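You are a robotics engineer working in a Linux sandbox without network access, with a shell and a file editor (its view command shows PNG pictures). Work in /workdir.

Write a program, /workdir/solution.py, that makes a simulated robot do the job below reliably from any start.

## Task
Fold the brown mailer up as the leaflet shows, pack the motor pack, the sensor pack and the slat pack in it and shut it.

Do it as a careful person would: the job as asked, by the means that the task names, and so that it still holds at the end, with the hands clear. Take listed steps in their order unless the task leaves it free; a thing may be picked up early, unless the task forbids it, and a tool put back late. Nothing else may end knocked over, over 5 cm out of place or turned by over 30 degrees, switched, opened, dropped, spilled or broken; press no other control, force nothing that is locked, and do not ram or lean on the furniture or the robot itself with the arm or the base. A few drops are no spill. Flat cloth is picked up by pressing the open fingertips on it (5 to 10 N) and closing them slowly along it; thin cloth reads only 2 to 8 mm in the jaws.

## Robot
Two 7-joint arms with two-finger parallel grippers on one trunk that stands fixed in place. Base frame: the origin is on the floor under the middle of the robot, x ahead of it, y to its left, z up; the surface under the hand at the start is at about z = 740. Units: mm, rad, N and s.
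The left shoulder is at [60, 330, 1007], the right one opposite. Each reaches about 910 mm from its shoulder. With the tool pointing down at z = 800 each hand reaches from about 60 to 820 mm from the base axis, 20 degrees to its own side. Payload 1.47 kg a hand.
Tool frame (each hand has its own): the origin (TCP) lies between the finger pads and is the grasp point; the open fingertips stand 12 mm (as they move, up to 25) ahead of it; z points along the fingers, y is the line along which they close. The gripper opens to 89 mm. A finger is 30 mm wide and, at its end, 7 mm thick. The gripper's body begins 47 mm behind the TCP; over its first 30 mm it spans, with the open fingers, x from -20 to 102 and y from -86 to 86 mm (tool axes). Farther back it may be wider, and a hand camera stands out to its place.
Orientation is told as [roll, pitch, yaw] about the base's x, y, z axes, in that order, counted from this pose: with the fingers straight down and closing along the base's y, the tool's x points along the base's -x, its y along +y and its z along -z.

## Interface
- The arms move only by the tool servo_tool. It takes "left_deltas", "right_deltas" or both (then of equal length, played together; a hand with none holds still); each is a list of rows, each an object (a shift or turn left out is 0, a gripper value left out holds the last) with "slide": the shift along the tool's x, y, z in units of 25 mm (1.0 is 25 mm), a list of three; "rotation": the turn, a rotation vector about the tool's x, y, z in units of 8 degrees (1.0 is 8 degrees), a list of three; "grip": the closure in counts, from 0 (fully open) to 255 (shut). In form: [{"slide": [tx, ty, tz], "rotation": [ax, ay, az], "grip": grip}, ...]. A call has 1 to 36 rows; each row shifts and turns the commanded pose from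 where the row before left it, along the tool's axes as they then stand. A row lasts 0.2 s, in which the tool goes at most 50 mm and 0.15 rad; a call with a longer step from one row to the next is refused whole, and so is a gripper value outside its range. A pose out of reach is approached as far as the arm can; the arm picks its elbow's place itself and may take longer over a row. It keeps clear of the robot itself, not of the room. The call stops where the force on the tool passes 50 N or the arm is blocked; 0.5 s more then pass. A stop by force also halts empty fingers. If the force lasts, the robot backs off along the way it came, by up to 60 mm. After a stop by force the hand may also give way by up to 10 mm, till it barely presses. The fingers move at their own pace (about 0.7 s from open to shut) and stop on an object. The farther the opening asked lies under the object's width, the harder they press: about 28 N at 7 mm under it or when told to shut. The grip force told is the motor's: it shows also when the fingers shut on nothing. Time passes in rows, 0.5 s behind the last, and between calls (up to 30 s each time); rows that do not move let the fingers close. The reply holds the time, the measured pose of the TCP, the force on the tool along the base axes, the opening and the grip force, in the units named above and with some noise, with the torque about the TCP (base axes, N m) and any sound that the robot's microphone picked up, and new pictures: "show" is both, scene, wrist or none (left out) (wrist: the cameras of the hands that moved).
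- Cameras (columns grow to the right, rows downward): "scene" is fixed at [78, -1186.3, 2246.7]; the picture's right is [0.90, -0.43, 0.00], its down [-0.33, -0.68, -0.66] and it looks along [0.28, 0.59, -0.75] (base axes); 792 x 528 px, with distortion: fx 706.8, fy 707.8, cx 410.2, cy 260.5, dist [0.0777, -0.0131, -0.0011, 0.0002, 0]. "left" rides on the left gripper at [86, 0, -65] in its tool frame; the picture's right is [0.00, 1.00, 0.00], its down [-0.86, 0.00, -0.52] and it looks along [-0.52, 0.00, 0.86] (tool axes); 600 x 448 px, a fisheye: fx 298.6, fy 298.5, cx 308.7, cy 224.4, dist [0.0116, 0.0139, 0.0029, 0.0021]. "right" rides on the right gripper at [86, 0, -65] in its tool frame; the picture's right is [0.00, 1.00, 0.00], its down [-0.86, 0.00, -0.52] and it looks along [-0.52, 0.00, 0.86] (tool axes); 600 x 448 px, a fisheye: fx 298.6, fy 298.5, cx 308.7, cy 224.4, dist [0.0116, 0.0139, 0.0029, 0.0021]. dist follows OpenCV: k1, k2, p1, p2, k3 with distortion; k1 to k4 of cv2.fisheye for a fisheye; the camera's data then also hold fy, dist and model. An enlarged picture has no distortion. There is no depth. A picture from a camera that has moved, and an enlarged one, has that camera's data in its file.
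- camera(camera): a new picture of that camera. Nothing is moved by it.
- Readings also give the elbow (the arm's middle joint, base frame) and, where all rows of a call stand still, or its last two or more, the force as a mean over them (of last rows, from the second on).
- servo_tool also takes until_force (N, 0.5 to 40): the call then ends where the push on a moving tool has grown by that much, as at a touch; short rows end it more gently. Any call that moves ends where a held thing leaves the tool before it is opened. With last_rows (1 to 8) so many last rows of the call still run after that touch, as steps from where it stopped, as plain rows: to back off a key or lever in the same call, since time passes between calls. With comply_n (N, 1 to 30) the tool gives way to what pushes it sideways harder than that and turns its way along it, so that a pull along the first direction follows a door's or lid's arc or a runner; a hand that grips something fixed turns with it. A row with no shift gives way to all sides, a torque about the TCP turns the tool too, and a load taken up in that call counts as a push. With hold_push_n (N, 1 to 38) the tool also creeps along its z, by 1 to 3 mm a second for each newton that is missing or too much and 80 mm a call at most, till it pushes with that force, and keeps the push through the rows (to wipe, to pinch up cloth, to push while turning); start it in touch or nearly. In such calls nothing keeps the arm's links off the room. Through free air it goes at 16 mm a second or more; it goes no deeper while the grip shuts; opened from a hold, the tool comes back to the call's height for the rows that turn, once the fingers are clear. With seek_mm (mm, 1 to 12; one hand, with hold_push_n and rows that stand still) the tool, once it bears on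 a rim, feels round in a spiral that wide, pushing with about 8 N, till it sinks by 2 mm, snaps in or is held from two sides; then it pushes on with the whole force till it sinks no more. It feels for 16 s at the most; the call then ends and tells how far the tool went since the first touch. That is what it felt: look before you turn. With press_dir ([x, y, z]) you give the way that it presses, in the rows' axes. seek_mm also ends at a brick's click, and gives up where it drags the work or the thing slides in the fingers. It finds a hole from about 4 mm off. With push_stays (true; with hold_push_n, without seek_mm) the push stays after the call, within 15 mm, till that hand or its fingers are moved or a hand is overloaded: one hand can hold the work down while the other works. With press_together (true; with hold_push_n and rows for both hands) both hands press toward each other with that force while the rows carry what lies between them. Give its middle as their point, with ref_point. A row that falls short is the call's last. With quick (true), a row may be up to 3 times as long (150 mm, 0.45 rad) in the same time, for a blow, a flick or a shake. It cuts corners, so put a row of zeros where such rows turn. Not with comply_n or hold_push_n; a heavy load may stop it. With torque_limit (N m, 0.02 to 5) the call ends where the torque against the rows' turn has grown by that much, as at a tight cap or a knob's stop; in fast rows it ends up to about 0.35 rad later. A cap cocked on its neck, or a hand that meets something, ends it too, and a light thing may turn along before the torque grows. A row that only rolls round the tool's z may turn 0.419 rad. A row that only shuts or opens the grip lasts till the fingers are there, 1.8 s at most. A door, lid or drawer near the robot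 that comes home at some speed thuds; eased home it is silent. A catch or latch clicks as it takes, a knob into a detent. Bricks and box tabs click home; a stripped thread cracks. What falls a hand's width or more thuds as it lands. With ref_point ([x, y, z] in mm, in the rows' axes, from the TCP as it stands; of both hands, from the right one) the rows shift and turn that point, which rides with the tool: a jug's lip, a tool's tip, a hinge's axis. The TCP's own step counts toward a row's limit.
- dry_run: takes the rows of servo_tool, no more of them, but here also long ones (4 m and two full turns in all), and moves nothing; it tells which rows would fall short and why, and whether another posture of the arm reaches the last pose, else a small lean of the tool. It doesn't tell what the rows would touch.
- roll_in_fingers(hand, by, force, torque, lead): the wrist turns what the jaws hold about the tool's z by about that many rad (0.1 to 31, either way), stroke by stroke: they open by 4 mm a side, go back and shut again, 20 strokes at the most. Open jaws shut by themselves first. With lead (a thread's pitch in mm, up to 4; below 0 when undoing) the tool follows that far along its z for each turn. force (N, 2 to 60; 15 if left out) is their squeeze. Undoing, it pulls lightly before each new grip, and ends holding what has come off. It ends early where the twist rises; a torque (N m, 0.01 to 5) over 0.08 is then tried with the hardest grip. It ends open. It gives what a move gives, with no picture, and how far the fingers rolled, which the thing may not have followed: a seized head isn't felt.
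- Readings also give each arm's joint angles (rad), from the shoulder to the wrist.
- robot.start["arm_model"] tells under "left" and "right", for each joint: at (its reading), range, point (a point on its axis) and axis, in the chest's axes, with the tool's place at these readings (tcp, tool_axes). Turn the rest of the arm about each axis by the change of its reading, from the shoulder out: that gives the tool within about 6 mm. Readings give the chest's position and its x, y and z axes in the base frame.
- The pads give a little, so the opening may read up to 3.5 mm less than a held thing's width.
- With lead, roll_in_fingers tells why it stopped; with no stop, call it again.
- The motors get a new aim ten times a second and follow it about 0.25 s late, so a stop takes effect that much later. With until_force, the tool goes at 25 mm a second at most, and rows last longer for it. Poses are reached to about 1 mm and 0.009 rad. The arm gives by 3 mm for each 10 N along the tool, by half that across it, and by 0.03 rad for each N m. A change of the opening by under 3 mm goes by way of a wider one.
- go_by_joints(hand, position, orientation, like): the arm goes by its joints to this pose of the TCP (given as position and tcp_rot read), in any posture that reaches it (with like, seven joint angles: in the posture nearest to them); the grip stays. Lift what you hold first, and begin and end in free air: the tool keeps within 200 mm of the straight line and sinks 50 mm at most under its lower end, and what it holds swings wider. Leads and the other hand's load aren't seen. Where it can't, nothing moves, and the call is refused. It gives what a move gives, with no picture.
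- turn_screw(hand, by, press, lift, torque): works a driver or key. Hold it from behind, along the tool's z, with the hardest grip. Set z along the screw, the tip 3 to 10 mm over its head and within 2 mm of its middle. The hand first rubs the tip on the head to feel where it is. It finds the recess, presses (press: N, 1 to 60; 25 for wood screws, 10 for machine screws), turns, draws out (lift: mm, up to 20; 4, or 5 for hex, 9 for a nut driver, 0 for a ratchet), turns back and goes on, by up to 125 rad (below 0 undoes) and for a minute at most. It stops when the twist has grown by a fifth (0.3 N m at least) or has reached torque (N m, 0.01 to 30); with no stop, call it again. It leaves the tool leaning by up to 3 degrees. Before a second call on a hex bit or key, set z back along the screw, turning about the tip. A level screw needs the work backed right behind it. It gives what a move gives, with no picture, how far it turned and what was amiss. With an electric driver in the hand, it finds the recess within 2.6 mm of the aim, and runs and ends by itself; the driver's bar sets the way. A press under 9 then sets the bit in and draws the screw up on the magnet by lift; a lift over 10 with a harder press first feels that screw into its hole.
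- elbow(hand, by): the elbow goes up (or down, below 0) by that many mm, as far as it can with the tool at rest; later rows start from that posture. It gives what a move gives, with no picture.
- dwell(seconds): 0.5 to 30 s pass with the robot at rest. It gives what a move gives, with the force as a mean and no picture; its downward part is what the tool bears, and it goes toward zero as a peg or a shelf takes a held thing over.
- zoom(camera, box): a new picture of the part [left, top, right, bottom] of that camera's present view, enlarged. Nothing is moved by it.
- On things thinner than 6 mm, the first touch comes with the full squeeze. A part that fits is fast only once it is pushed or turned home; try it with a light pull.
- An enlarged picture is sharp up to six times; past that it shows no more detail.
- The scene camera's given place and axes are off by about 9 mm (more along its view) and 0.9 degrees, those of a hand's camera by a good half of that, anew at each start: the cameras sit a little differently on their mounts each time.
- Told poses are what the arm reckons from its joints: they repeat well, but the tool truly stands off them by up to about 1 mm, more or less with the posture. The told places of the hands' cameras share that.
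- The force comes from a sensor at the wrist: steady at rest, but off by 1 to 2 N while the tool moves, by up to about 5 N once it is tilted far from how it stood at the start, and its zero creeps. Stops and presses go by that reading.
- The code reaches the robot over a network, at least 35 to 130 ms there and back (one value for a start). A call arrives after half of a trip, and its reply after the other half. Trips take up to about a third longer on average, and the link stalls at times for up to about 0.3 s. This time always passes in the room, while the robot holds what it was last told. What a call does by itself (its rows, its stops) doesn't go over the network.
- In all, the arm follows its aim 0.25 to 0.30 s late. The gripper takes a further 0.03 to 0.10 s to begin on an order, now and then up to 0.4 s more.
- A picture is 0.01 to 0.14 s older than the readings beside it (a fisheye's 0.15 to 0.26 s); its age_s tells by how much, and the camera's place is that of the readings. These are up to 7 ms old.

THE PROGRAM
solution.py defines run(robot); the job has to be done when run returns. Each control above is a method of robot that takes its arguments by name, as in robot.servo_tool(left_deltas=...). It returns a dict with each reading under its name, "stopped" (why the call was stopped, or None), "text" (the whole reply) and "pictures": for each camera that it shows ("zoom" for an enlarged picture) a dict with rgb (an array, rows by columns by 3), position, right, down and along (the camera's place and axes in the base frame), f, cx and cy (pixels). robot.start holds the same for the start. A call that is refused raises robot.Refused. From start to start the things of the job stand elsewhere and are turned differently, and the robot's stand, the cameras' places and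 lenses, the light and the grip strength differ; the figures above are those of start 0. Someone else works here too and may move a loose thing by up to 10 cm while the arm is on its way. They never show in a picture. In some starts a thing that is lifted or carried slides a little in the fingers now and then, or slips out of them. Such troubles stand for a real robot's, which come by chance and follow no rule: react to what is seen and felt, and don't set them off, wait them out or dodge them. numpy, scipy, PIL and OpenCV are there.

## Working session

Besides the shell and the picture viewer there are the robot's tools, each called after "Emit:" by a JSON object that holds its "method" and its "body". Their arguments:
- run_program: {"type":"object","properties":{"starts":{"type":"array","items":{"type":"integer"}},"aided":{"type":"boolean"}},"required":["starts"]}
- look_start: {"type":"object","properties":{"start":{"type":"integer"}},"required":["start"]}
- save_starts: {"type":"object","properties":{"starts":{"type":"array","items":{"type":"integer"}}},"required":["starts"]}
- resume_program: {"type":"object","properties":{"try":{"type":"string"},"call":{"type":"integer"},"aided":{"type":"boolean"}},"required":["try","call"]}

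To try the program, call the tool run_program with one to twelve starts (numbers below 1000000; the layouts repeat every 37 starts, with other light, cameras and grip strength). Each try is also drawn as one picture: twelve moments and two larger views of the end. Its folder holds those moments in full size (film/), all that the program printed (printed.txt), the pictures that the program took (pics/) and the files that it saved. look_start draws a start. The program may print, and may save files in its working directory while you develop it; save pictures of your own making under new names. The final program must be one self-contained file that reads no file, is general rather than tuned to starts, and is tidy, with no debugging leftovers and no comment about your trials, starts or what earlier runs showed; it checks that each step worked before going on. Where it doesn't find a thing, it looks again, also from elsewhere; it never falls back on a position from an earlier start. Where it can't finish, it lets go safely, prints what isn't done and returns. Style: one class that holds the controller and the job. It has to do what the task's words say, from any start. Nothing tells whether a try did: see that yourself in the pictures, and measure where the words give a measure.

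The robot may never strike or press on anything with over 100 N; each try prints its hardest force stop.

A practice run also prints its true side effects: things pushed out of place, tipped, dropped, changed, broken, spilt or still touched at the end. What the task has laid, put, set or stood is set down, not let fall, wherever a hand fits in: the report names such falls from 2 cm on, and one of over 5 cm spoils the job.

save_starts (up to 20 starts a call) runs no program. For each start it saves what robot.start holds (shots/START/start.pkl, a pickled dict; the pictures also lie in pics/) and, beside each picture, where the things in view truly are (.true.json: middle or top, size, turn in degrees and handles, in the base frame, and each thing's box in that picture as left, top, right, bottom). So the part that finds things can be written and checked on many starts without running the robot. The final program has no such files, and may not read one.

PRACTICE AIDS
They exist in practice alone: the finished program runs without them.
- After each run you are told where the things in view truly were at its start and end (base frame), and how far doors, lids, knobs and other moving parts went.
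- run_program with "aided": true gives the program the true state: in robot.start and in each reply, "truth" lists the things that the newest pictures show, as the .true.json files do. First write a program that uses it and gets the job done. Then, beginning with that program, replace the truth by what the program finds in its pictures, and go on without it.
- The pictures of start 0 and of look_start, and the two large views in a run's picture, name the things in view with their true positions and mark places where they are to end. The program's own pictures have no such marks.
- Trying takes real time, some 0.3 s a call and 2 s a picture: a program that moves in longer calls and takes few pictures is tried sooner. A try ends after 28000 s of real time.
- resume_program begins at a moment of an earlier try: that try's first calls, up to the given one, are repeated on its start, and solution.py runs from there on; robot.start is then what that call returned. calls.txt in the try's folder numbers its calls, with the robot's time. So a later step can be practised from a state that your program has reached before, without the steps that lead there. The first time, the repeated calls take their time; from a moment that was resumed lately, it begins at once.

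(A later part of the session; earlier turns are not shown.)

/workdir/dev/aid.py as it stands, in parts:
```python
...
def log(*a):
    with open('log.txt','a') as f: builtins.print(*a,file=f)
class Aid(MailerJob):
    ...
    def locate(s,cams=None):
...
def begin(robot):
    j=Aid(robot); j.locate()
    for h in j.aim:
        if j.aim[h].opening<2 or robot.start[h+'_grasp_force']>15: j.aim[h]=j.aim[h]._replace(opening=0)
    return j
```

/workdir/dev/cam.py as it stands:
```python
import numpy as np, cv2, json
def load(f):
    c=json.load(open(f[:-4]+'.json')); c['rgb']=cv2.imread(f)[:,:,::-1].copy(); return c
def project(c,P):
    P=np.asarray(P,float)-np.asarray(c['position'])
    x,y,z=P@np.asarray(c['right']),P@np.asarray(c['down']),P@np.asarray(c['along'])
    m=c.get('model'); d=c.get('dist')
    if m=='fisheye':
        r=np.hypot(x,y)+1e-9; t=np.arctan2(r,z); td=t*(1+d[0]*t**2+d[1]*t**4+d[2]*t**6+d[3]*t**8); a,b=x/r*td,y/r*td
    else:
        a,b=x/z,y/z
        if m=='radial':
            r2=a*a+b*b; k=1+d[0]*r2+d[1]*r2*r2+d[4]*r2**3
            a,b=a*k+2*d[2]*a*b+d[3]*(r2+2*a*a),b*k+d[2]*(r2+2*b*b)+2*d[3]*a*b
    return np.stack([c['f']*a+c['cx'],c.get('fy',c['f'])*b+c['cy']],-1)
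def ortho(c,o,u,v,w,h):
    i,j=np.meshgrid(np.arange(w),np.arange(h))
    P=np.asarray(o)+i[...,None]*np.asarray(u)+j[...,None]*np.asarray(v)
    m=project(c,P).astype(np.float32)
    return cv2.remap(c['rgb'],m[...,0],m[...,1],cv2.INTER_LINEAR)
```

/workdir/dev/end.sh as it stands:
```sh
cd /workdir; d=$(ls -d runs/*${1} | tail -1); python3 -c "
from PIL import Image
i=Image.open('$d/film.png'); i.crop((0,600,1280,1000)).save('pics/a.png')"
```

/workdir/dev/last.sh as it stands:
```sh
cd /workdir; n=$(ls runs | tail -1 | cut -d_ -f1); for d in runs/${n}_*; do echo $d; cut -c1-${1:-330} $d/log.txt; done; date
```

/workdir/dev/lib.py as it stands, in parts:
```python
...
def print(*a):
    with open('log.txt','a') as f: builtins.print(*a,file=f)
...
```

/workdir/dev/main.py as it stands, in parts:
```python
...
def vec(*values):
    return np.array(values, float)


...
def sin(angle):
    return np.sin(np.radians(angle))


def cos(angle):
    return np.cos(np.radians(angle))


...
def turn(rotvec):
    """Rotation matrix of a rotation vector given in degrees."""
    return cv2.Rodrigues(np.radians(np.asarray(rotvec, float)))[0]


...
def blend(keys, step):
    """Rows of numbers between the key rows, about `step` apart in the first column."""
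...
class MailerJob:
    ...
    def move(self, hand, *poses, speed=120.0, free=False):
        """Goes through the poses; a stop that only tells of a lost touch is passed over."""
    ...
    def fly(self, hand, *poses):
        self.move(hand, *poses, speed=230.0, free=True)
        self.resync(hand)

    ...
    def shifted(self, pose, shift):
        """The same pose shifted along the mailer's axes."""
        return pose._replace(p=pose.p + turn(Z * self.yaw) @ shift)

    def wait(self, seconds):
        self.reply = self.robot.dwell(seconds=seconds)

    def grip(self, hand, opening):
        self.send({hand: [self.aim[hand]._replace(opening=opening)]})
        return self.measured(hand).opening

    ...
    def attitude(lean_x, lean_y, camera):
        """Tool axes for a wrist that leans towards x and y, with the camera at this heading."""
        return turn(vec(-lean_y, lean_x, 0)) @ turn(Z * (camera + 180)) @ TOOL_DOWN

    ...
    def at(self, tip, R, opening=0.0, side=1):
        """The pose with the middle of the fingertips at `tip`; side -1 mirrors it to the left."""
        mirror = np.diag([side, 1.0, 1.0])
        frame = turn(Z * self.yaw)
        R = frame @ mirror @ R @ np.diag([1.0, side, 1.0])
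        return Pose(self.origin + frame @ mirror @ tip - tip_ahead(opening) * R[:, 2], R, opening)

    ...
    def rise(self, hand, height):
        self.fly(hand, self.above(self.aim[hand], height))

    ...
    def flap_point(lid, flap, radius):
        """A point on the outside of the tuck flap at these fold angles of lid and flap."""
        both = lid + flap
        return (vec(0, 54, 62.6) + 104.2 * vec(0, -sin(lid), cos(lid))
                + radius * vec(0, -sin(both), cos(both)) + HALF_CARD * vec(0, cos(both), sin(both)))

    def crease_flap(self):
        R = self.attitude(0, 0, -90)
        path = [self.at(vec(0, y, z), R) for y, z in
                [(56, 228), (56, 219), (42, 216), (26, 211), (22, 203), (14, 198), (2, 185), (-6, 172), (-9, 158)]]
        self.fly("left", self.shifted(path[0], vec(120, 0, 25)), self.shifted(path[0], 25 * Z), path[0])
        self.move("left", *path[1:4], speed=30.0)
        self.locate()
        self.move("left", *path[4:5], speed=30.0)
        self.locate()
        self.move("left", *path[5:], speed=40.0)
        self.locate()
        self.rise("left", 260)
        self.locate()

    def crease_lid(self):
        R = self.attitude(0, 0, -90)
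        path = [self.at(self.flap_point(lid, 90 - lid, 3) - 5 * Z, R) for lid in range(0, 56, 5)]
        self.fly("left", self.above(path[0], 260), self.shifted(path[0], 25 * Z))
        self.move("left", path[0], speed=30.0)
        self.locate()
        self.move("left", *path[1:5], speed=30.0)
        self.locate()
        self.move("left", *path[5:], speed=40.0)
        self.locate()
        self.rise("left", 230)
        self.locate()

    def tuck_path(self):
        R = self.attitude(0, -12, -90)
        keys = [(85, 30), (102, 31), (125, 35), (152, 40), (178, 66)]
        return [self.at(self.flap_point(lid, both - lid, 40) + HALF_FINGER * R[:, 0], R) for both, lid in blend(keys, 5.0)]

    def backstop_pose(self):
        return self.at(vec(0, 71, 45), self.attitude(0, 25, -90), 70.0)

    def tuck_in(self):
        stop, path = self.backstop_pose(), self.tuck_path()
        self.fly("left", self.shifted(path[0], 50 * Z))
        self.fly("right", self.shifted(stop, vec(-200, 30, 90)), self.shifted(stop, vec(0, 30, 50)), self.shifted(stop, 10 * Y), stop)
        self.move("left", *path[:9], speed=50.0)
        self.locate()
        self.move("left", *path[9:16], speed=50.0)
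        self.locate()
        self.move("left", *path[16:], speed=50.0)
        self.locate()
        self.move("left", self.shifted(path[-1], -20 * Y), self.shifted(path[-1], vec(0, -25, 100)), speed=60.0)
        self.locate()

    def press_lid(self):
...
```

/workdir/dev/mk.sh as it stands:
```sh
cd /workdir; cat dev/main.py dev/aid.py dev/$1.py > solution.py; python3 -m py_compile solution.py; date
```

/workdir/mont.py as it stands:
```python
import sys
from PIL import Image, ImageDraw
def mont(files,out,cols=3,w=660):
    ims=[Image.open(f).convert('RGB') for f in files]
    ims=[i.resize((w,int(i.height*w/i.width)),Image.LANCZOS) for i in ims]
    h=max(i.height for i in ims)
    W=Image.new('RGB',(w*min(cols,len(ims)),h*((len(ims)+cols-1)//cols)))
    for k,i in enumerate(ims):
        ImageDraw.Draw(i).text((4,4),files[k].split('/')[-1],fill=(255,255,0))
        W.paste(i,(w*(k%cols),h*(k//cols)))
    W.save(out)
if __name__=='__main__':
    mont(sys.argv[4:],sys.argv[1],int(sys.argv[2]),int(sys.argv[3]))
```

```bash
cd /workdir && sh dev/last.sh 200
```

```text
runs/039_start28
begin 489.0 [434.0, -32.0, 741.0] 90.0 0 liw=89 llw=100 low=90 lwt=90 riw=87 rlw=98 row=90 rwt=92
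  crease_flap l 494.5 e [ 0 -2  7] F [ 2 -1 10] q [-0.   1.1  0.8] elb1294 
crease_flap 494.5 [434.0, -32.0, 741.0] 90.0 0 bw=91 fw=91 l=9 tf=3
  crease_flap l 495.6 e [ 0 -5 11] F [ 3 -3 15] q [-0.1  1.1  0.8] elb1293 
crease_flap 495.6 [434.0, -32.0, 745.0] 90.0 4 l=14 tf=13
crease_flap 498.0 [376.0, -29.0, 743.0] 87.0 1 l=52 tf=1
crease_flap 499.9 [376.0, -29.0, 741.0] 87.0 0 l=40
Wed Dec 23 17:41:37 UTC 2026
```

```bash
cd /workdir && python3 - <<'E'
import re
s=open('dev/main.py').read()
a=s.index("    def crease_flap(self):"); b=s.index("    def crease_lid(self):")
s=s[:a]+'''    def flap_grip(self, lid, flap, radius, opening):
        return self.at(self.flap_point(lid, flap, radius) + 20 * X, self.attitude(0, -lid - flap, 180), opening)

    def break_flap_crease(self):
        self.fly("left", self.shifted(self.flap_grip(0, 0, 90, 60.0), 100 * X), self.flap_grip(0, 0, 90, 60.0),
                 self.flap_grip(0, 0, 26, 60.0))
        self.grip("left", 0.0)
        self.locate()
        path = [self.shifted(self.flap_grip(0, flap, 26, 0.0), -3 * Z) for flap in range(0, 56, 5)]
        self.move("left", *path[:5])
        self.locate()
        self.move("left", *path[5:])
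        self.locate()
        self.move("left", self.flap_grip(0, 30, 26, 0.0))
        self.grip("left", 30.0)
        self.fly("left", self.flap_grip(0, 30, 95, 30.0))
        self.locate()

    def crease_flap(self):
        R = self.attitude(0, 0, -90)
        path = [self.at(self.flap_point(lid, flap, 55.6) - 2 * Z, R) for flap, lid in blend([(25, 0), (45, 4), (90, 5)], 8.0)]
        self.fly("left", self.shifted(path[0], 35 * Z), self.shifted(path[0], 12 * Z))
        self.move("left", *path[:4], speed=30.0)
        self.locate()
        self.move("left", *path[4:], speed=40.0)
        self.locate()
        self.rise("left", 260)
        self.locate()

'''+s[b:]
open('dev/main.py','w').write(s)
E
cat > dev/t1.py <<'E'
def run(robot):
    j=begin(robot); j.loud=1.5
    j.cams=("right",); j.break_flap_crease()
    if j.seen.get('tuck flap',0)<15: return
    j.crease_flap()
    j.crease_lid(); j.cams=("left",); j.tuck_in(); j.press_lid(); j.wait(10); j.locate()
E
sh dev/mk.sh t1
```

```text
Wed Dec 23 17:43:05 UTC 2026
```

Emit:
{"method": "resume_program", "body": {"try": "038_start28", "call": 242, "aided": true}}

```text
start 28: the program ran to its end; ended at 503 s after 12 calls; force stops 0; side effects: none; picture: runs/040_start28/film.png
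truly, at the start (base frame, mm): brown mailer middle [608.0, -97.0, 741.0], turned 76.0 degrees; motor pack middle [452.0, 167.0, 753.0], turned -77.0 degrees; brown mailer inside top [604.0, -96.0, 743.0], turned 76.0 degrees; sensor pack middle [462.0, 261.0, 750.0], turned -6.0 degrees; slat pack middle [434.0, 355.0, 750.0], turned -115.0 degrees; brown mailer lid middle [445.0, -57.0, 741.0], turned to -0.0 degrees (shut 90.0, open 0.0); brown mailer back wall middle [526.0, -77.0, 741.0], turned to -0.0 degrees (shut 90.0, open 0.0); brown mailer left lid wing middle [421.0, -153.0, 741.0], turned to 0.0 degrees (shut 90.0, open 0.0); brown mailer tuck flap middle [368.0, -38.0, 741.0], turned to -0.0 degrees (shut 90.0, open 0.0); brown mailer left back ear middle [501.0, -183.0, 741.0], turned to 0.0 degrees (shut 90.0, open 0.0); brown mailer right lid wing middle [469.0, 40.0, 741.0], turned to 0.0 degrees (shut 90.0, open 0.0); brown mailer right back ear middle [553.0, 28.0, 741.0], turned to 0.0 degrees (shut 90.0, open 0.0); brown mailer left outer wall middle [579.0, -213.0, 741.0], turned to -0.0 degrees (shut 90.0, open 0.0); brown mailer left wall top middle [571.0, -245.0, 741.0], turned to 0.0 degrees (shut 90.0, open 0.0); brown mailer right outer wall middle [636.0, 19.0, 741.0], turned to -0.0 degrees (shut 90.0, open 0.0); brown mailer left inner wall middle [563.0, -278.0, 741.0], turned to 0.0 degrees (shut 90.0, open 0.0)
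truly, at the end (base frame, mm): brown mailer middle [288.0, -35.0, 555.0], turned 90.0 degrees; motor pack middle [454.0, 181.0, 753.0], turned -86.0 degrees; brown mailer inside top [283.0, -35.0, 555.0], turned 90.0 degrees; sensor pack middle [462.0, 261.0, 750.0], turned -6.0 degrees; slat pack middle [434.0, 355.0, 750.0], turned -115.0 degrees; pink t-shirt middle [513.0, -513.0, 760.0], its own corners (two of the hem, then the upper outer ends) [[606.0, -585.0, 796.0], [611.0, -530.0, 749.0], [599.0, -431.0, 781.0], [440.0, -635.0, 780.0]], the middle of its top edge [395.0, -398.0, 773.0], 32% lying open; laundry basket middle [625.0, -513.0, 775.0], turned -90.0 degrees; brown mailer tuck flap middle [190.0, -34.0, 722.0], turned to 7.7 degrees (shut 90.0, open 0.0); pink t-shirt middle [738.0, -514.0, 759.0], its own corners (two of the hem, then the upper outer ends) [[641.0, -562.0, 786.0], [636.0, -510.0, 751.0], [664.0, -457.0, 753.0], [802.0, -631.0, 794.0]], the middle of its top edge [843.0, -404.0, 771.0], 32% lying open; brown mailer right lid wing middle [226.0, 40.0, 649.0], turned to 98.2 degrees (shut 90.0, open 0.0); brown mailer left wall top middle [265.0, -120.0, 612.0], turned to 90.1 degrees (shut 90.0, open 0.0); brown mailer left lid wing middle [226.0, -107.0, 650.0], turned to 99.9 degrees (shut 90.0, open 0.0); brown mailer front wall middle [327.0, -35.0, 603.0], turned to 90.7 degrees (shut 90.0, open 0.0); brown mailer lid middle [205.0, -34.0, 644.0], turned to 7.0 degrees (shut 90.0, open 0.0); folded pink t-shirt middle [650.0, 247.0, 771.0], turned -89.0 degrees; brown mailer left outer wall middle [276.0, -123.0, 584.0], turned to 89.6 degrees (shut 90.0, open 0.0)
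truly, parts that move: brown mailer lid turns from 90 (shut) to 0 (open) degrees: -0 at the start, -1.3 to 22 on the way, 7 at the end; brown mailer back wall turns from 90 (shut) to 0 (open) degrees: -0 at the start, -0 to 91.3 on the way, 91.3 at the end; brown mailer left lid wing turns from 90 (shut) to 0 (open) degrees: 0 at the start, 0 to 100 on the way, 99.9 at the end; brown mailer tuck flap turns from 90 (shut) to 0 (open) degrees: -0 at the start, -0.1 to 21.6 on the way, 7.7 at the end; brown mailer left back ear turns from 90 (shut) to 0 (open) degrees: 0 at the start, 0 to 0 on the way, 0 at the end; brown mailer right lid wing turns from 90 (shut) to 0 (open) degrees: 0 at the start, 0 to 98.2 on the way, 98.2 at the end; brown mailer right back ear turns from 90 (shut) to 0 (open) degrees: 0 at the start, 0 to 0 on the way, 0 at the end; brown mailer left outer wall turns from 90 (shut) to 0 (open) degrees: -0 at the start, -0 to 89.6 on the way, 89.6 at the end
```

```bash
cd /workdir && sh dev/last.sh 200; sh dev/end.sh
```

```text
runs/040_start28
begin 489.0 [434.0, -32.0, 741.0] 90.0 0 liw=89 llw=100 low=90 lwt=90 riw=87 rlw=98 row=90 rwt=92
break_flap_crease 495.3 [431.0, -32.0, 742.0] 90.0 0 bw=91 fw=91
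break_flap_crease 497.0 [411.0, -33.0, 743.0] 90.0 1 l=8 tf=10
break_flap_crease 499.0 [367.0, -33.0, 750.0] 90.0 9 l=22 tf=22
break_flap_crease 502.9 [300.0, -35.0, 591.0] 90.0 32 tf=8
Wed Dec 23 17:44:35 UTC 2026
```

```bash
cd /workdir && python3 - <<'E'
import re
s=open('dev/main.py').read()
a=s.index("    def crease_flap(self):"); b=s.index("    def crease_lid(self):")
s=s[:a]+'''    def crease_flap(self):
        R = self.attitude(0, 0, -90)
        path = [self.at(vec(0, y, z), R) for y, z in
                [(55, 228), (55, 219), (42, 216), (28, 211), (24, 202), (14, 196), (2, 185), (-6, 172), (-9, 158)]]
        self.fly("left", self.shifted(path[0], vec(120, 0, 25)), self.shifted(path[0], 25 * Z), path[0])
        self.move("left", *path[1:4], speed=30.0)
        self.locate()
        self.move("left", *path[4:5], speed=30.0)
        self.locate()
        self.move("left", *path[5:], speed=40.0)
        self.locate()
        self.rise("left", 260)
        self.locate()

'''+s[b:]
a=s.index("    def backstop_pose(self):"); b=s.index("        self.move(\"left\", *path[:9], speed=50.0)")
s=s[:a]+'''    def back_up(self):
        stop = self.at(vec(0, 69, 46), self.attitude(0, 30, 90), 70.0)
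        self.fly("right", self.shifted(stop, vec(-200, 40, 90)), self.shifted(stop, vec(0, 40, 30)), self.shifted(stop, 15 * Y))
        self.move("right", self.shifted(stop, -4 * Y), speed=30.0)
        self.origin = self.origin - 4 * turn(Z * self.yaw) @ Y

    def tuck_in(self):
        path = self.tuck_path()
        self.fly("left", self.shifted(path[0], 50 * Z))
'''+s[b:]
open('dev/main.py','w').write(s)
E
cat > dev/t1.py <<'E'
def run(robot):
    j=begin(robot); j.loud=1.5
    j.cams=("left",); j.back_up(); j.crease_flap()
    if j.seen.get('tuck flap',0)<15: return
    j.crease_lid(); j.tuck_in(); j.press_lid(); j.wait(10); j.locate()
E
sh dev/mk.sh t1
```

```text
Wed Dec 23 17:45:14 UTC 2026
```

Emit:
{"method": "resume_program", "body": {"try": "038_start28", "call": 242, "aided": true}}

```text
start 28: the program ran to its end; ended at 574 s after 40 calls; force stops 0; side effects: none; picture: runs/041_start28/film.png
truly, at the start (base frame, mm): brown mailer middle [608.0, -97.0, 741.0], turned 76.0 degrees; motor pack middle [452.0, 167.0, 753.0], turned -77.0 degrees; brown mailer inside top [604.0, -96.0, 743.0], turned 76.0 degrees; sensor pack middle [462.0, 261.0, 750.0], turned -6.0 degrees; slat pack middle [434.0, 355.0, 750.0], turned -115.0 degrees; brown mailer lid middle [445.0, -57.0, 741.0], turned to -0.0 degrees (shut 90.0, open 0.0); brown mailer back wall middle [526.0, -77.0, 741.0], turned to -0.0 degrees (shut 90.0, open 0.0); brown mailer left lid wing middle [421.0, -153.0, 741.0], turned to 0.0 degrees (shut 90.0, open 0.0); brown mailer tuck flap middle [368.0, -38.0, 741.0], turned to -0.0 degrees (shut 90.0, open 0.0); brown mailer left back ear middle [501.0, -183.0, 741.0], turned to 0.0 degrees (shut 90.0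, open 0.0); brown mailer right lid wing middle [469.0, 40.0, 741.0], turned to 0.0 degrees (shut 90.0, open 0.0); brown mailer right back ear middle [553.0, 28.0, 741.0], turned to 0.0 degrees (shut 90.0, open 0.0); brown mailer left outer wall middle [579.0, -213.0, 741.0], turned to -0.0 degrees (shut 90.0, open 0.0); brown mailer left wall top middle [571.0, -245.0, 741.0], turned to 0.0 degrees (shut 90.0, open 0.0); brown mailer right outer wall middle [636.0, 19.0, 741.0], turned to -0.0 degrees (shut 90.0, open 0.0); brown mailer left inner wall middle [563.0, -278.0, 741.0], turned to 0.0 degrees (shut 90.0, open 0.0)
truly, at the end (base frame, mm): brown mailer middle [438.0, -31.0, 741.0], turned 90.0 degrees; motor pack middle [454.0, 181.0, 753.0], turned -86.0 degrees; sensor pack middle [462.0, 261.0, 750.0], turned -6.0 degrees; slat pack middle [434.0, 355.0, 750.0], turned -115.0 degrees; brown mailer back wall middle [384.0, -31.0, 772.0], turned to 91.3 degrees (shut 90.0, open 0.0); brown mailer lid middle [428.0, -31.0, 833.0], turned to 53.6 degrees (shut 90.0, open 0.0); brown mailer tuck flap middle [498.0, -30.0, 861.0], turned to 39.4 degrees (shut 90.0, open 0.0); brown mailer left lid wing middle [441.0, -104.0, 815.0], turned to 99.7 degrees (shut 90.0, open 0.0); brown mailer left wall top middle [438.0, -116.0, 803.0], turned to 90.1 degrees (shut 90.0, open 0.0); brown mailer right wall top middle [437.0, 54.0, 802.0], turned to 92.0 degrees (shut 90.0, open 0.0); brown mailer left outer wall middle [438.0, -119.0, 772.0], turned to 89.6 degrees (shut 90.0, open 0.0); brown mailer right outer wall middle [437.0, 58.0, 772.0], turned to 89.6 degrees (shut 90.0, open 0.0); brown mailer front wall middle [491.0, -31.0, 772.0], turned to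 90.7 degrees (shut 90.0, open 0.0); folded pink t-shirt middle [650.0, 247.0, 771.0], turned -89.0 degrees; folded pink t-shirt middle [658.0, 252.0, 750.0], turned -91.0 degrees
truly, parts that move: brown mailer lid turns from 90 (shut) to 0 (open) degrees: -0 at the start, -1.3 to 86.6 on the way, 53.6 at the end; brown mailer back wall turns from 90 (shut) to 0 (open) degrees: -0 at the start, -0 to 91.3 on the way, 91.3 at the end; brown mailer left lid wing turns from 90 (shut) to 0 (open) degrees: 0 at the start, 0 to 100 on the way, 99.7 at the end; brown mailer tuck flap turns from 90 (shut) to 0 (open) degrees: -0 at the start, -0 to 93.8 on the way, 39.4 at the end; brown mailer left back ear turns from 90 (shut) to 0 (open) degrees: 0 at the start, 0 to 0 on the way, 0 at the end; brown mailer right lid wing turns from 90 (shut) to 0 (open) degrees: 0 at the start, 0 to 98.2 on the way, 98 at the end; brown mailer right back ear turns from 90 (shut) to 0 (open) degrees: 0 at the start, 0 to 0 on the way, 0 at the end; brown mailer left outer wall turns from 90 (shut) to 0 (open) degrees: -0 at the start, -0 to 89.6 on the way, 89.6 at the end
```

```bash
cd /workdir && sh dev/last.sh 200; sh dev/end.sh
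```

```text
runs/041_start28
begin 489.0 [434.0, -32.0, 741.0] 90.0 0 liw=89 llw=100 low=90 lwt=90 riw=87 rlw=98 row=90 rwt=92
  crease_flap l 503.8 e [-1 -2  8] F [ 2 -1 11] q [-0.   1.2  0.8] elb1293 
crease_flap 503.8 [437.0, -32.0, 741.0] 90.0 0 bw=91 l=8 tf=3
  crease_flap l 504.9 e [-1 -5 14] F [ 3 -3 18] q [-0.1  1.1  0.8] elb1292 
crease_flap 504.9 [437.0, -32.0, 742.0] 90.0 1 tf=11
  crease_flap l 507.4 e [-1 -1  3] F [-1 -1  3] q [-0.1  1.   0.8] elb1278 
crease_flap 507.4 [437.0, -32.0, 741.0] 90.0 0 l=4 tf=94
crease_flap 508.5 [437.0, -32.0, 741.0] 90.0 0 l=1 tf=46
  crease_lid l 509.9 e [-1  0  1] F [0 0 0] q [-0.   1.1  0.9] elb1295 
  crease_lid l 511.5 e [ 0 -1  1] F [-1  1  4] q [-0.   1.   0.9] elb1293 
crease_lid 511.5 [438.0, -32.0, 741.0] 90.0 0 l=9
  crease_lid l 513.8 e [0 0 0] F [-1  1  3] q [-0.1  1.   0.8] elb1285 
crease_lid 513.8 [447.0, -31.0, 741.0] 90.0 0 l=23
  crease_lid l 517.3 e [ 1 -1  0] F [0 0 2] q [-0.1  1.   0.8] elb1264 
crease_lid 517.3 [450.0, -31.0, 742.0] 90.0 0 fw=91 l=56
  crease_lid l 518.4 e [ 1  0 -2] F [ 0  0 -1] q [-0.1  1.2  0.8] elb1276 
crease_lid 518.4 [453.0, -31.0, 741.0] 90.0 0 l=26
  tuck_in l 519.4 e [-1 -1  1] F [-1  1  0] q [-0.   1.5  0.7] elb1233 
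  tuck_in l 522.8 e [1 1 0] F [-1 -1  1] q [-0.   1.3  0.7] elb1224 
tuck_in 522.8 [437.0, -30.0, 741.0] 90.0 0 l=38 tf=70
  tuck_in l 524.9 e [1 0 0] F [ 0 -2  2] q [-0.   1.2  0.7] elb1223 
tuck_in 524.9 [436.0, -31.0, 741.0] 90.0 0 l=41 tf=93
  tuck_in l 526.8 e [1 0 1] F [-1 -2  1] q [-0.1  1.1  0.7] elb1205 
tuck_in 526.8 [436.0, -31.0, 741.0] 90.0 0 l=63
tuck_in 529.6 [437.0, -31.0, 741.0] 90.0 0 l=31 tf=50
  press_lid l 530.9 e [0 1 2] F [-1 -1  2] q [-0.1  1.   0.8] elb1267 
  press_lid l 533.3 e [ 0  0 -1] F [-1  0  1] q [-0.2  0.9  0.8] elb1250 
press_lid 533.3 [438.0, -32.0, 742.0] 90.0 0 l=85
press_lid 560.8 [438.0, -31.0, 741.0] 90.0 0 l=87 tf=39
press_lid 562.8 [438.0, -31.0, 741.0] 90.0 0 l=54
run 573.5 [438.0, -31.0, 741.0] 90.0 0 
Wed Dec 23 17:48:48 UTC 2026
```

```bash
cd /workdir && python3 - <<'E'
import re
s=open('dev/main.py').read()
s=s.replace("""self.flap_point(lid, 90 - lid, 3) - 5 * Z, R) for lid in range(0, 56, 5)]""","""self.flap_point(lid, 90 - lid, 3) - depth * Z, R)
                for lid, depth in blend([(0, 11), (22, 11), (40, 7), (58, 4)], 5.0)]""")
open('dev/main.py','w').write(s)
E
cat > dev/t1.py <<'E'
def run(robot):
    j=begin(robot); j.loud=1.5
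    j.cams=("left",)
    j.crease_lid(); j.tuck_in(); j.press_lid(); j.wait(10); j.locate()
E
grep -n "508" runs/041_start28/calls.txt; sh dev/mk.sh t1
```

```text
253:253 508.5 s servo_tool
254:254 508.5 s camera
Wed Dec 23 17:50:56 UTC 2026
```

Emit:
{"method": "resume_program", "body": {"try": "041_start28", "call": 253, "aided": true}}

```text
start 28: the program ran to its end; ended at 573 s after 29 calls; force stops 0; side effects: none; picture: runs/042_start28/film.png
truly, at the start (base frame, mm): brown mailer middle [608.0, -97.0, 741.0], turned 76.0 degrees; motor pack middle [452.0, 167.0, 753.0], turned -77.0 degrees; brown mailer inside top [604.0, -96.0, 743.0], turned 76.0 degrees; sensor pack middle [462.0, 261.0, 750.0], turned -6.0 degrees; slat pack middle [434.0, 355.0, 750.0], turned -115.0 degrees; brown mailer lid middle [445.0, -57.0, 741.0], turned to -0.0 degrees (shut 90.0, open 0.0); brown mailer back wall middle [526.0, -77.0, 741.0], turned to -0.0 degrees (shut 90.0, open 0.0); brown mailer left lid wing middle [421.0, -153.0, 741.0], turned to 0.0 degrees (shut 90.0, open 0.0); brown mailer tuck flap middle [368.0, -38.0, 741.0], turned to -0.0 degrees (shut 90.0, open 0.0); brown mailer left back ear middle [501.0, -183.0, 741.0], turned to 0.0 degrees (shut 90.0, open 0.0); brown mailer right lid wing middle [469.0, 40.0, 741.0], turned to 0.0 degrees (shut 90.0, open 0.0); brown mailer right back ear middle [553.0, 28.0, 741.0], turned to 0.0 degrees (shut 90.0, open 0.0); brown mailer left outer wall middle [579.0, -213.0, 741.0], turned to -0.0 degrees (shut 90.0, open 0.0); brown mailer left wall top middle [571.0, -245.0, 741.0], turned to 0.0 degrees (shut 90.0, open 0.0); brown mailer right outer wall middle [636.0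, 19.0, 741.0], turned to -0.0 degrees (shut 90.0, open 0.0); brown mailer left inner wall middle [563.0, -278.0, 741.0], turned to 0.0 degrees (shut 90.0, open 0.0)
truly, at the end (base frame, mm): brown mailer middle [437.0, -30.0, 741.0], turned 90.0 degrees; motor pack middle [454.0, 181.0, 753.0], turned -86.0 degrees; sensor pack middle [462.0, 261.0, 750.0], turned -6.0 degrees; slat pack middle [434.0, 355.0, 750.0], turned -115.0 degrees; brown mailer back wall middle [384.0, -31.0, 772.0], turned to 91.3 degrees (shut 90.0, open 0.0); brown mailer lid middle [437.0, -30.0, 800.0], turned to 91.3 degrees (shut 90.0, open 0.0); brown mailer left lid wing middle [437.0, -104.0, 778.0], turned to 99.8 degrees (shut 90.0, open 0.0); brown mailer left wall top middle [438.0, -116.0, 803.0], turned to 90.1 degrees (shut 90.0, open 0.0); brown mailer left inner wall middle [438.0, -112.0, 773.0], turned to 89.2 degrees (shut 90.0, open 0.0); brown mailer right wall top middle [437.0, 55.0, 802.0], turned to 92.0 degrees (shut 90.0, open 0.0); brown mailer right inner wall middle [437.0, 51.0, 772.0], turned to 87.3 degrees (shut 90.0, open 0.0); brown mailer left outer wall middle [438.0, -119.0, 772.0], turned to 89.5 degrees (shut 90.0, open 0.0); brown mailer right outer wall middle [437.0, 58.0, 772.0], turned to 89.6 degrees (shut 90.0, open 0.0); brown mailer tuck flap middle [489.0, -30.0, 771.0], turned to 88.3 degrees (shut 90.0, open 0.0); brown mailer front wall middle [492.0, -30.0, 772.0], turned to 89.0 degrees (shut 90.0, open 0.0); folded pink t-shirt middle [650.0, 247.0, 771.0], turned -89.0 degrees
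truly, parts that move: brown mailer lid turns from 90 (shut) to 0 (open) degrees: -0 at the start, -1.3 to 91.3 on the way, 91.3 at the end; brown mailer back wall turns from 90 (shut) to 0 (open) degrees: -0 at the start, -0 to 91.3 on the way, 91.3 at the end; brown mailer left lid wing turns from 90 (shut) to 0 (open) degrees: 0 at the start, 0 to 100 on the way, 99.8 at the end; brown mailer tuck flap turns from 90 (shut) to 0 (open) degrees: -0 at the start, -0 to 108 on the way, 88.3 at the end; brown mailer left back ear turns from 90 (shut) to 0 (open) degrees: 0 at the start, 0 to 0 on the way, 0 at the end; brown mailer right lid wing turns from 90 (shut) to 0 (open) degrees: 0 at the start, 0 to 98.2 on the way, 98.1 at the end; brown mailer right back ear turns from 90 (shut) to 0 (open) degrees: 0 at the start, 0 to 0 on the way, 0 at the end; brown mailer left outer wall turns from 90 (shut) to 0 (open) degrees: -0 at the start, -0 to 89.6 on the way, 89.5 at the end
```

```bash
cd /workdir && sh dev/last.sh 200; sh dev/end.sh
```

```text
runs/042_start28
begin 508.5 [437.0, -32.0, 741.0] 90.0 0 bw=91 liw=89 llw=100 low=90 lwt=90 riw=87 rlw=98 row=90 rwt=92 tf=46
  crease_lid l 511.6 e [-1 -2  7] F [ 0  0 11] q [-0.1  1.   0.9] elb1293 
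crease_lid 511.6 [438.0, -32.0, 741.0] 90.0 0 l=10
  crease_lid l 513.8 e [-1  0  2] F [-1  0  5] q [-0.1  1.   0.9] elb1286 
crease_lid 513.8 [438.0, -32.0, 741.0] 90.0 0 l=27
  crease_lid l 516.5 e [0 0 0] F [-1  0  2] q [-0.1  0.9  0.8] elb1262 
crease_lid 516.5 [440.0, -31.0, 747.0] 90.0 6 fw=91 l=59
  crease_lid l 518.4 e [-2  0 -1] F [-1  0  0] q [-0.1  1.2  0.8] elb1274 
crease_lid 518.4 [440.0, -30.0, 741.0] 90.0 0 l=27
  tuck_in l 522.9 e [0 0 1] F [ 0 -2  2] q [-0.   1.3  0.7] elb1231 
tuck_in 522.9 [436.0, -30.0, 741.0] 90.0 0 l=37 tf=76
  tuck_in l 525.0 e [ 0 -1  1] F [-1 -3  2] q [-0.   1.2  0.7] elb1230 
tuck_in 525.0 [436.0, -31.0, 741.0] 90.0 0 l=42 tf=105
  tuck_in l 526.8 e [0 0 0] F [ 0 -3  1] q [-0.   1.1  0.7] elb1211 
tuck_in 526.8 [436.0, -31.0, 741.0] 90.0 0 l=64 tf=108
tuck_in 529.7 [438.0, -31.0, 741.0] 90.0 0 tf=106
  press_lid l 531.0 e [-1  1  2] F [0 0 1] q [-0.1  1.   0.8] elb1266 
  press_lid l 533.4 e [ 0  0 -2] F [-1  0  1] q [-0.2  0.9  0.8] elb1250 
press_lid 533.4 [437.0, -30.0, 742.0] 90.0 0 l=85 tf=94
press_lid 560.8 [437.0, -30.0, 741.0] 90.0 0 fw=89 l=91 tf=88
  press_lid l 562.1 e [ 0  0 -2] F [0 0 0] q [-0.1  1.1  0.8] elb1271 
press_lid 562.1 [437.0, -30.0, 741.0] 90.0 0 
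run 572.7 [437.0, -30.0, 741.0] 90.0 0 
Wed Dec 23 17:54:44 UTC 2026
```

View /workdir/pics/a.png

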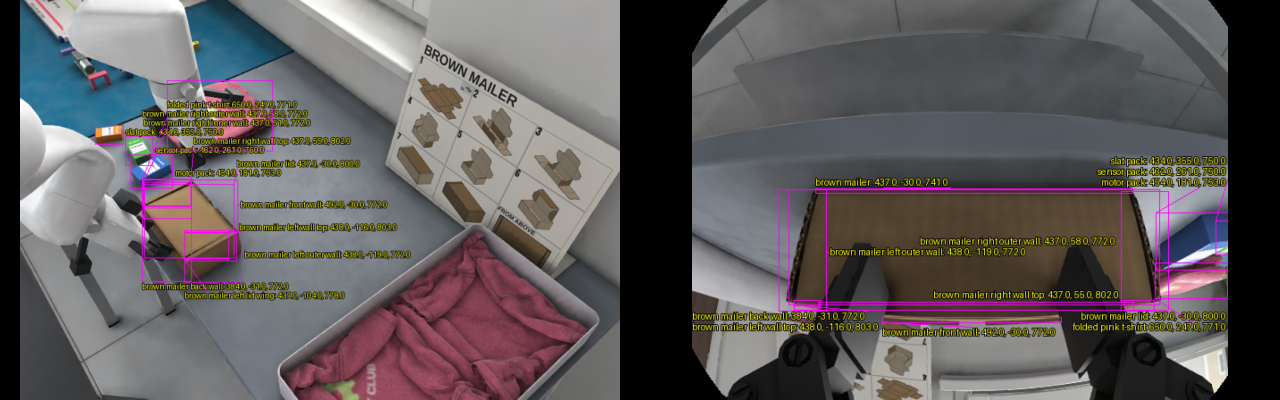

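```bash
cd /workdir
cp dev/main.py dev/main_v1.py; cat summ.py; python3 - <<'E'
import json,glob
for n in range(37):
    T={}
    for f in glob.glob(f'shots/{n}/pics/*.true.json'):
        for t in json.load(open(f))['things']: T.setdefault(t['name'],t)
    g=lambda k: '(%4d %4d %4d)'%(*T[k]['centre'][:2],T[k].get('yaw',0)) if k in T else '       -        '
    print('%2d'%n,g('brown mailer'),g('motor pack'),g('sensor pack'),g('slat pack'),g('folded pink t-shirt'),g('laundry basket'))
E
```

```text
import json,pickle,glob
for s in range(37):
    th={}
    for c in ['scene','left','right']:
        for t in json.load(open(f'shots/{s}/pics/000_{c}.true.json'))['things']:
            th.setdefault(t['name'],t)
    d=pickle.load(open(f'shots/{s}/start.pkl','rb'))
    m=th['brown mailer']
    print(s,m['centre'],m['size'],m['yaw'],[ (th[n]['centre'],th[n]['size'],th[n]['yaw']) if n in th else None for n in ['motor pack','sensor pack','slat pack']])
    print('    ',[(n,t.get('centre')) for n,t in th.items() if 'mailer' not in n and 'pack' not in n], d['left_position'],d['right_position'],d['pictures']['scene']['position'])
 0 ( 571 -218 -111) ( 426  228    2) ( 418   51  -53) ( 509  -19 -109) ( 650  147  -89)        -        
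 1 ( 561  -71  -60) ( 426  152  -71) ( 464  261  106) ( 423  347  142)        -                -        
 2 ( 526 -191 -127) ( 430   22  -92) ( 456   92  115) ( 468  241  149) ( 650  147  -89)        -        
 3 ( 611 -179  -92) ( 401   -6  -37) ( 469  112   92) ( 464  214  -31) ( 650  147  -89)        -        
 4 ( 569 -215  -98) ( 478   10  -25) ( 473  101 -108) ( 447  179   18)        -                -        
 5 ( 568 -222  -99) ( 453   45  -81) ( 462  132  -42) ( 397  283 -160)        -                -        
 6 ( 555 -222  -92) ( 424  -75    1) ( 447   29  167) ( 445  134  167) ( 650   97  -89)        -        
 7 ( 587 -270 -127) ( 463  -58  173) ( 489  185 -152) ( 494   98 -165)        -                -        
 8 ( 477 -238  -52) ( 462   42  157) ( 449  142  134) ( 400  228  100) ( 650  147  -89)        -        
 9 ( 588 -286   39) ( 423   -5   72) ( 446  230  171) ( 451  156  -92) ( 650  147  -89)        -        
10 ( 597 -196 -104) ( 412   16  -76) ( 456  141  -74) ( 416  219  -34)        -                -        
11 ( 455 -309  -89) ( 446   11   76) ( 437   92 -101) ( 414  184    5) ( 650   97  -89)        -        
12 ( 590 -333 -105) ( 455  160 -135) ( 412   78   90) ( 428 -192  130) ( 650   47  -89)        -        
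13 ( 548 -173 -137) ( 511  101  -31) ( 454  194  -70) ( 505  272   16) ( 700  197  -89)        -        
14 ( 564 -198  -74) ( 388  -15  167) ( 459   83  -68) ( 468  205 -132) ( 650  147  -89)        -        
15 ( 535 -283  -70) ( 447  -32  124) ( 416   86   69) ( 432  198 -150)        -                -        
16 ( 605 -276  -69) ( 443   75  161) ( 423 -122  170) ( 402  177   75) ( 650   47  -89)        -        
17 ( 599 -153  116) ( 436   80   79) ( 413  160  -64) ( 397  237  -53) ( 650  147  -89)        -        
18 ( 630 -251 -110) ( 487  -51  102) ( 499  224   31) ( 476   96  -24) ( 700   97  -89)        -        
19 ( 555 -132 -173) ( 401   18  -12) ( 433  181  -65) ( 426  269  130) ( 650  197  -89)        -        
20 ( 615 -107 -150) ( 505   57  129) ( 500  143 -103) ( 454  218 -134) ( 700  147  -89)        -        
21 ( 594 -233  -39) ( 477   23 -107) ( 508  103  -90) ( 429  164  177) ( 700  147  -89)        -        
22 ( 577 -309 -150) ( 457  -79  -26) ( 382  -79   -4) ( 415   83 -121) ( 650   47  -89)        -        
23 ( 486 -220 -120) ( 451   96  -64) ( 466  183 -133) ( 440  250  -89) ( 650  147  -89)        -        
24 ( 639 -279  126) ( 481  -15  -56) ( 477   66  -88) ( 459  217   34) ( 700   97  -89)        -        
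25 ( 515 -118 -100) ( 461  123 -174) ( 507  234 -107) ( 463  322   62)        -                -        
26 ( 592 -246  -61) ( 539   68  -51) ( 508  157  -82) ( 543  229  -42) ( 750  147  -89)        -        
27 ( 514 -211  -80) ( 456   79  -74) ( 450  143  -90) ( 448  211  -20) ( 650  147  -89)        -        
28 ( 608  -97   76) ( 452  167  -77) ( 462  261   -6) ( 434  355 -115)        -                -        
29 ( 508  -91 -120) ( 450  154  146) ( 422  275   -6) ( 399   54   72) ( 650  247  -89)        -        
30 ( 592 -175  -63) ( 422   71   76) ( 401  -47  -45) ( 421  179 -167) ( 650  147  -89)        -        
31 ( 544 -112  -92) ( 556  264 -161) ( 478   60  175) ( 524  177 -113)        -                -        
32 ( 526 -247 -114) ( 452  -14  164) ( 395 -124  174) ( 429   74   76) ( 650   97  -89)        -        
33 ( 497 -179 -116) ( 416   23    0) ( 426  121 -103) ( 420  212   64) ( 650  147  -89)        -        
34 ( 564 -197 -120) ( 434   78   93) ( 429  -39 -125) ( 446  181  -82) ( 650  147  -89)        -        
35 ( 561 -185 -141) ( 448   25   15) ( 446  212  126) ( 456  120   81)        -                -        
36 ( 566 -161 -122) ( 449  157    3) ( 397  267    6) ( 416   44   55) ( 650  147  -89)        -        
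```

```bash
cd /workdir && python3 mont.py pics/a.png 3 600 shots/12/pics/000_scene.png shots/12/pics/000_left.png shots/12/pics/000_right.png shots/31/pics/000_scene.png shots/31/pics/000_left.png shots/31/pics/000_right.png shots/22/pics/000_scene.png shots/22/pics/000_left.png shots/22/pics/000_right.png
```

```text
(no output)
```

View /workdir/pics/a.png

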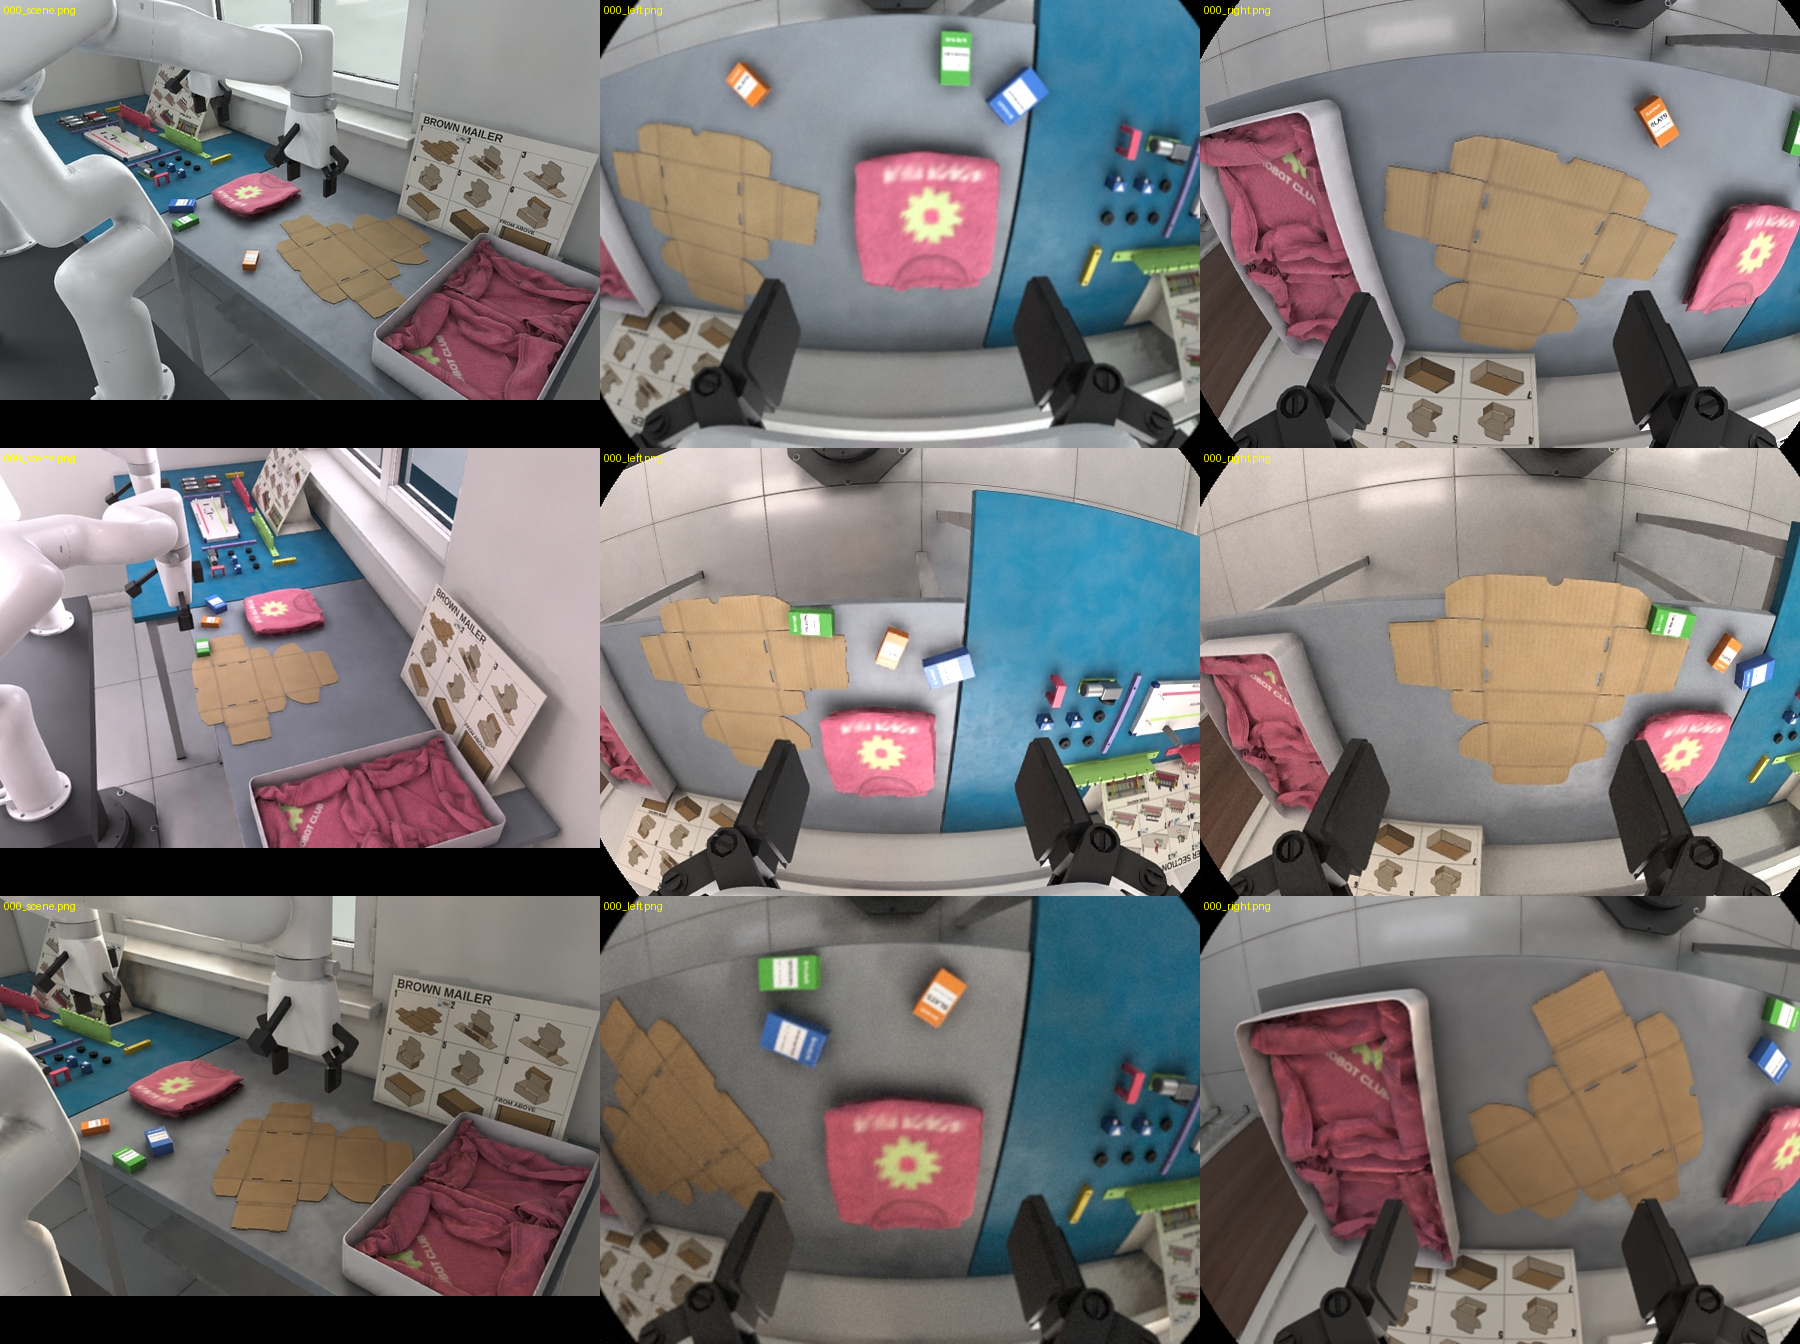

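```bash
cd /workdir
cat > dev/s1.py <<'E'
import sys,json,pickle,glob; sys.path.insert(0,'/workdir/dev')
from cam import *
import colorsys
np.set_printoptions(precision=2,suppress=True,linewidth=200)
def truth(n):
    T={}
    for f in glob.glob(f'/workdir/shots/{n}/pics/*.true.json'):
        for t in json.load(open(f))['things']: T.setdefault(t['name'],t)
    return T
def samp(c,t,pts,z):
    a=np.radians(t['yaw']); R=np.array([[np.cos(a),-np.sin(a)],[np.sin(a),np.cos(a)]])
    P=np.c_[np.array(pts)@R.T+t['centre'][:2],np.full(len(pts),z)]
    u=project(c,P).round().astype(int); ok=(u[:,0]>30)&(u[:,0]<570)&(u[:,1]>0)&(u[:,1]<270)
    return np.median(c['rgb'][u[ok,1],u[ok,0]],0) if ok.sum()>len(pts)/3 else None
if __name__=='__main__':
  S={}
  for n in sorted(map(int,__import__('os').listdir('/workdir/shots'))):
    T=truth(n); d=pickle.load(open(f'/workdir/shots/{n}/start.pkl','rb'))
    for h in('left','right'):
        c=d['pictures'][h]
        if n==0: print({k:v for k,v in c.items() if k!='rgb'})
        g=[(x,y) for x in range(-70,71,20) for y in range(-100,250,20)]
        S.setdefault('card',[]).append(samp(c,T['brown mailer'],g,743))
        S.setdefault('table',[]).append(samp(c,T['brown mailer'],[(s*x,y) for s in(1,-1) for x in(150,170,190) for y in(75,90,110,-70,-80)],740))
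        for k,l,z in(('motor',28,766),('sensor',26,760),('slat',22,760)):
            S.setdefault(k,[]).append(samp(c,T[k+' pack'],[(x,s*l) for s in(1,-1) for x in(-10,-5,0,5,10)],z))
        S.setdefault('teal',[]).append(samp(c,dict(yaw=0,centre=(400,420)),[(x,y) for x in(-50,0,50) for y in(0,30,60)],740))
  for k,v in S.items():
    v=np.array([x for x in v if x is not None]); hsv=np.array([colorsys.rgb_to_hsv(*x) for x in v])*(360,1,1)
    q=lambda a:np.percentile(a,[0,5,50,95,100])
    print(k,len(v),'H',q(hsv[:,0]).round(),'S',q(hsv[:,1]),'V',q(hsv[:,2]).round(),'\n    lnR/B',q(np.log((v[:,0]+1)/(v[:,2]+1))),'lnR/G',q(np.log((v[:,0]+1)/(v[:,1]+1))))
E
python3 dev/s1.py
```

```text
{'position': array([ 407.3,   91.2, 1042.8]), 'right': array([-0.,  1., -0.]), 'down': array([0.86, 0.  , 0.52]), 'along': array([ 0.52, -0.  , -0.86]), 'f': 298.6, 'cx': 308.7, 'cy': 224.4, 'fy': 298.5, 'dist': array([0.01, 0.01, 0.  , 0.  ]), 'model': 'fisheye', 'age_s': 0.221}
{'position': array([ 326.3, -213. , 1100.1]), 'right': array([-0.,  1., -0.]), 'down': array([0.86, 0.  , 0.52]), 'along': array([ 0.52, -0.  , -0.86]), 'f': 298.6, 'cx': 308.7, 'cy': 224.4, 'fy': 298.5, 'dist': array([0.01, 0.01, 0.  , 0.  ]), 'model': 'fisheye', 'age_s': 0.231}
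card 89 H [28. 30. 34. 38. 41.] S [0.24 0.3  0.38 0.47 0.49] V [114. 127. 157. 215. 255.] 
    lnR/B [0.27 0.36 0.48 0.63 0.67] lnR/G [0.09 0.12 0.18 0.26 0.28]
table 84 H [  0.  23. 213. 300. 340.] S [0.01 0.02 0.08 0.16 0.25] V [ 80.  95. 126. 179. 213.] 
    lnR/B [-0.29 -0.18 -0.08  0.07  0.12] lnR/G [-0.14 -0.08 -0.03  0.06  0.17]
motor 86 H [211. 214. 218. 221. 226.] S [0.21 0.28 0.57 0.67 0.7 ] V [110. 159. 199. 251. 255.] 
    lnR/B [-1.19 -1.11 -0.83 -0.33 -0.23] lnR/G [-0.59 -0.55 -0.38 -0.12 -0.09]
sensor 85 H [ 97. 103. 113. 131. 200.] S [0.07 0.29 0.48 0.58 0.6 ] V [106. 136. 187. 242. 254.] 
    lnR/B [-0.15 -0.08  0.1   0.29  0.36] lnR/G [-0.76 -0.69 -0.55 -0.28 -0.07]
slat 69 H [ 0. 21. 27. 38. 48.] S [0.02 0.18 0.55 0.74 0.8 ] V [120. 179. 238. 255. 255.] 
    lnR/B [0.02 0.19 0.79 1.33 1.62] lnR/G [0.02 0.07 0.36 0.54 0.64]
teal 41 H [192. 194. 198. 202. 204.] S [0.62 0.64 0.7  0.77 0.79] V [ 99. 121. 154. 200. 233.] 
    lnR/B [-1.56 -1.43 -1.19 -1.   -0.96] lnR/G [-1.33 -1.17 -0.96 -0.81 -0.71]
```

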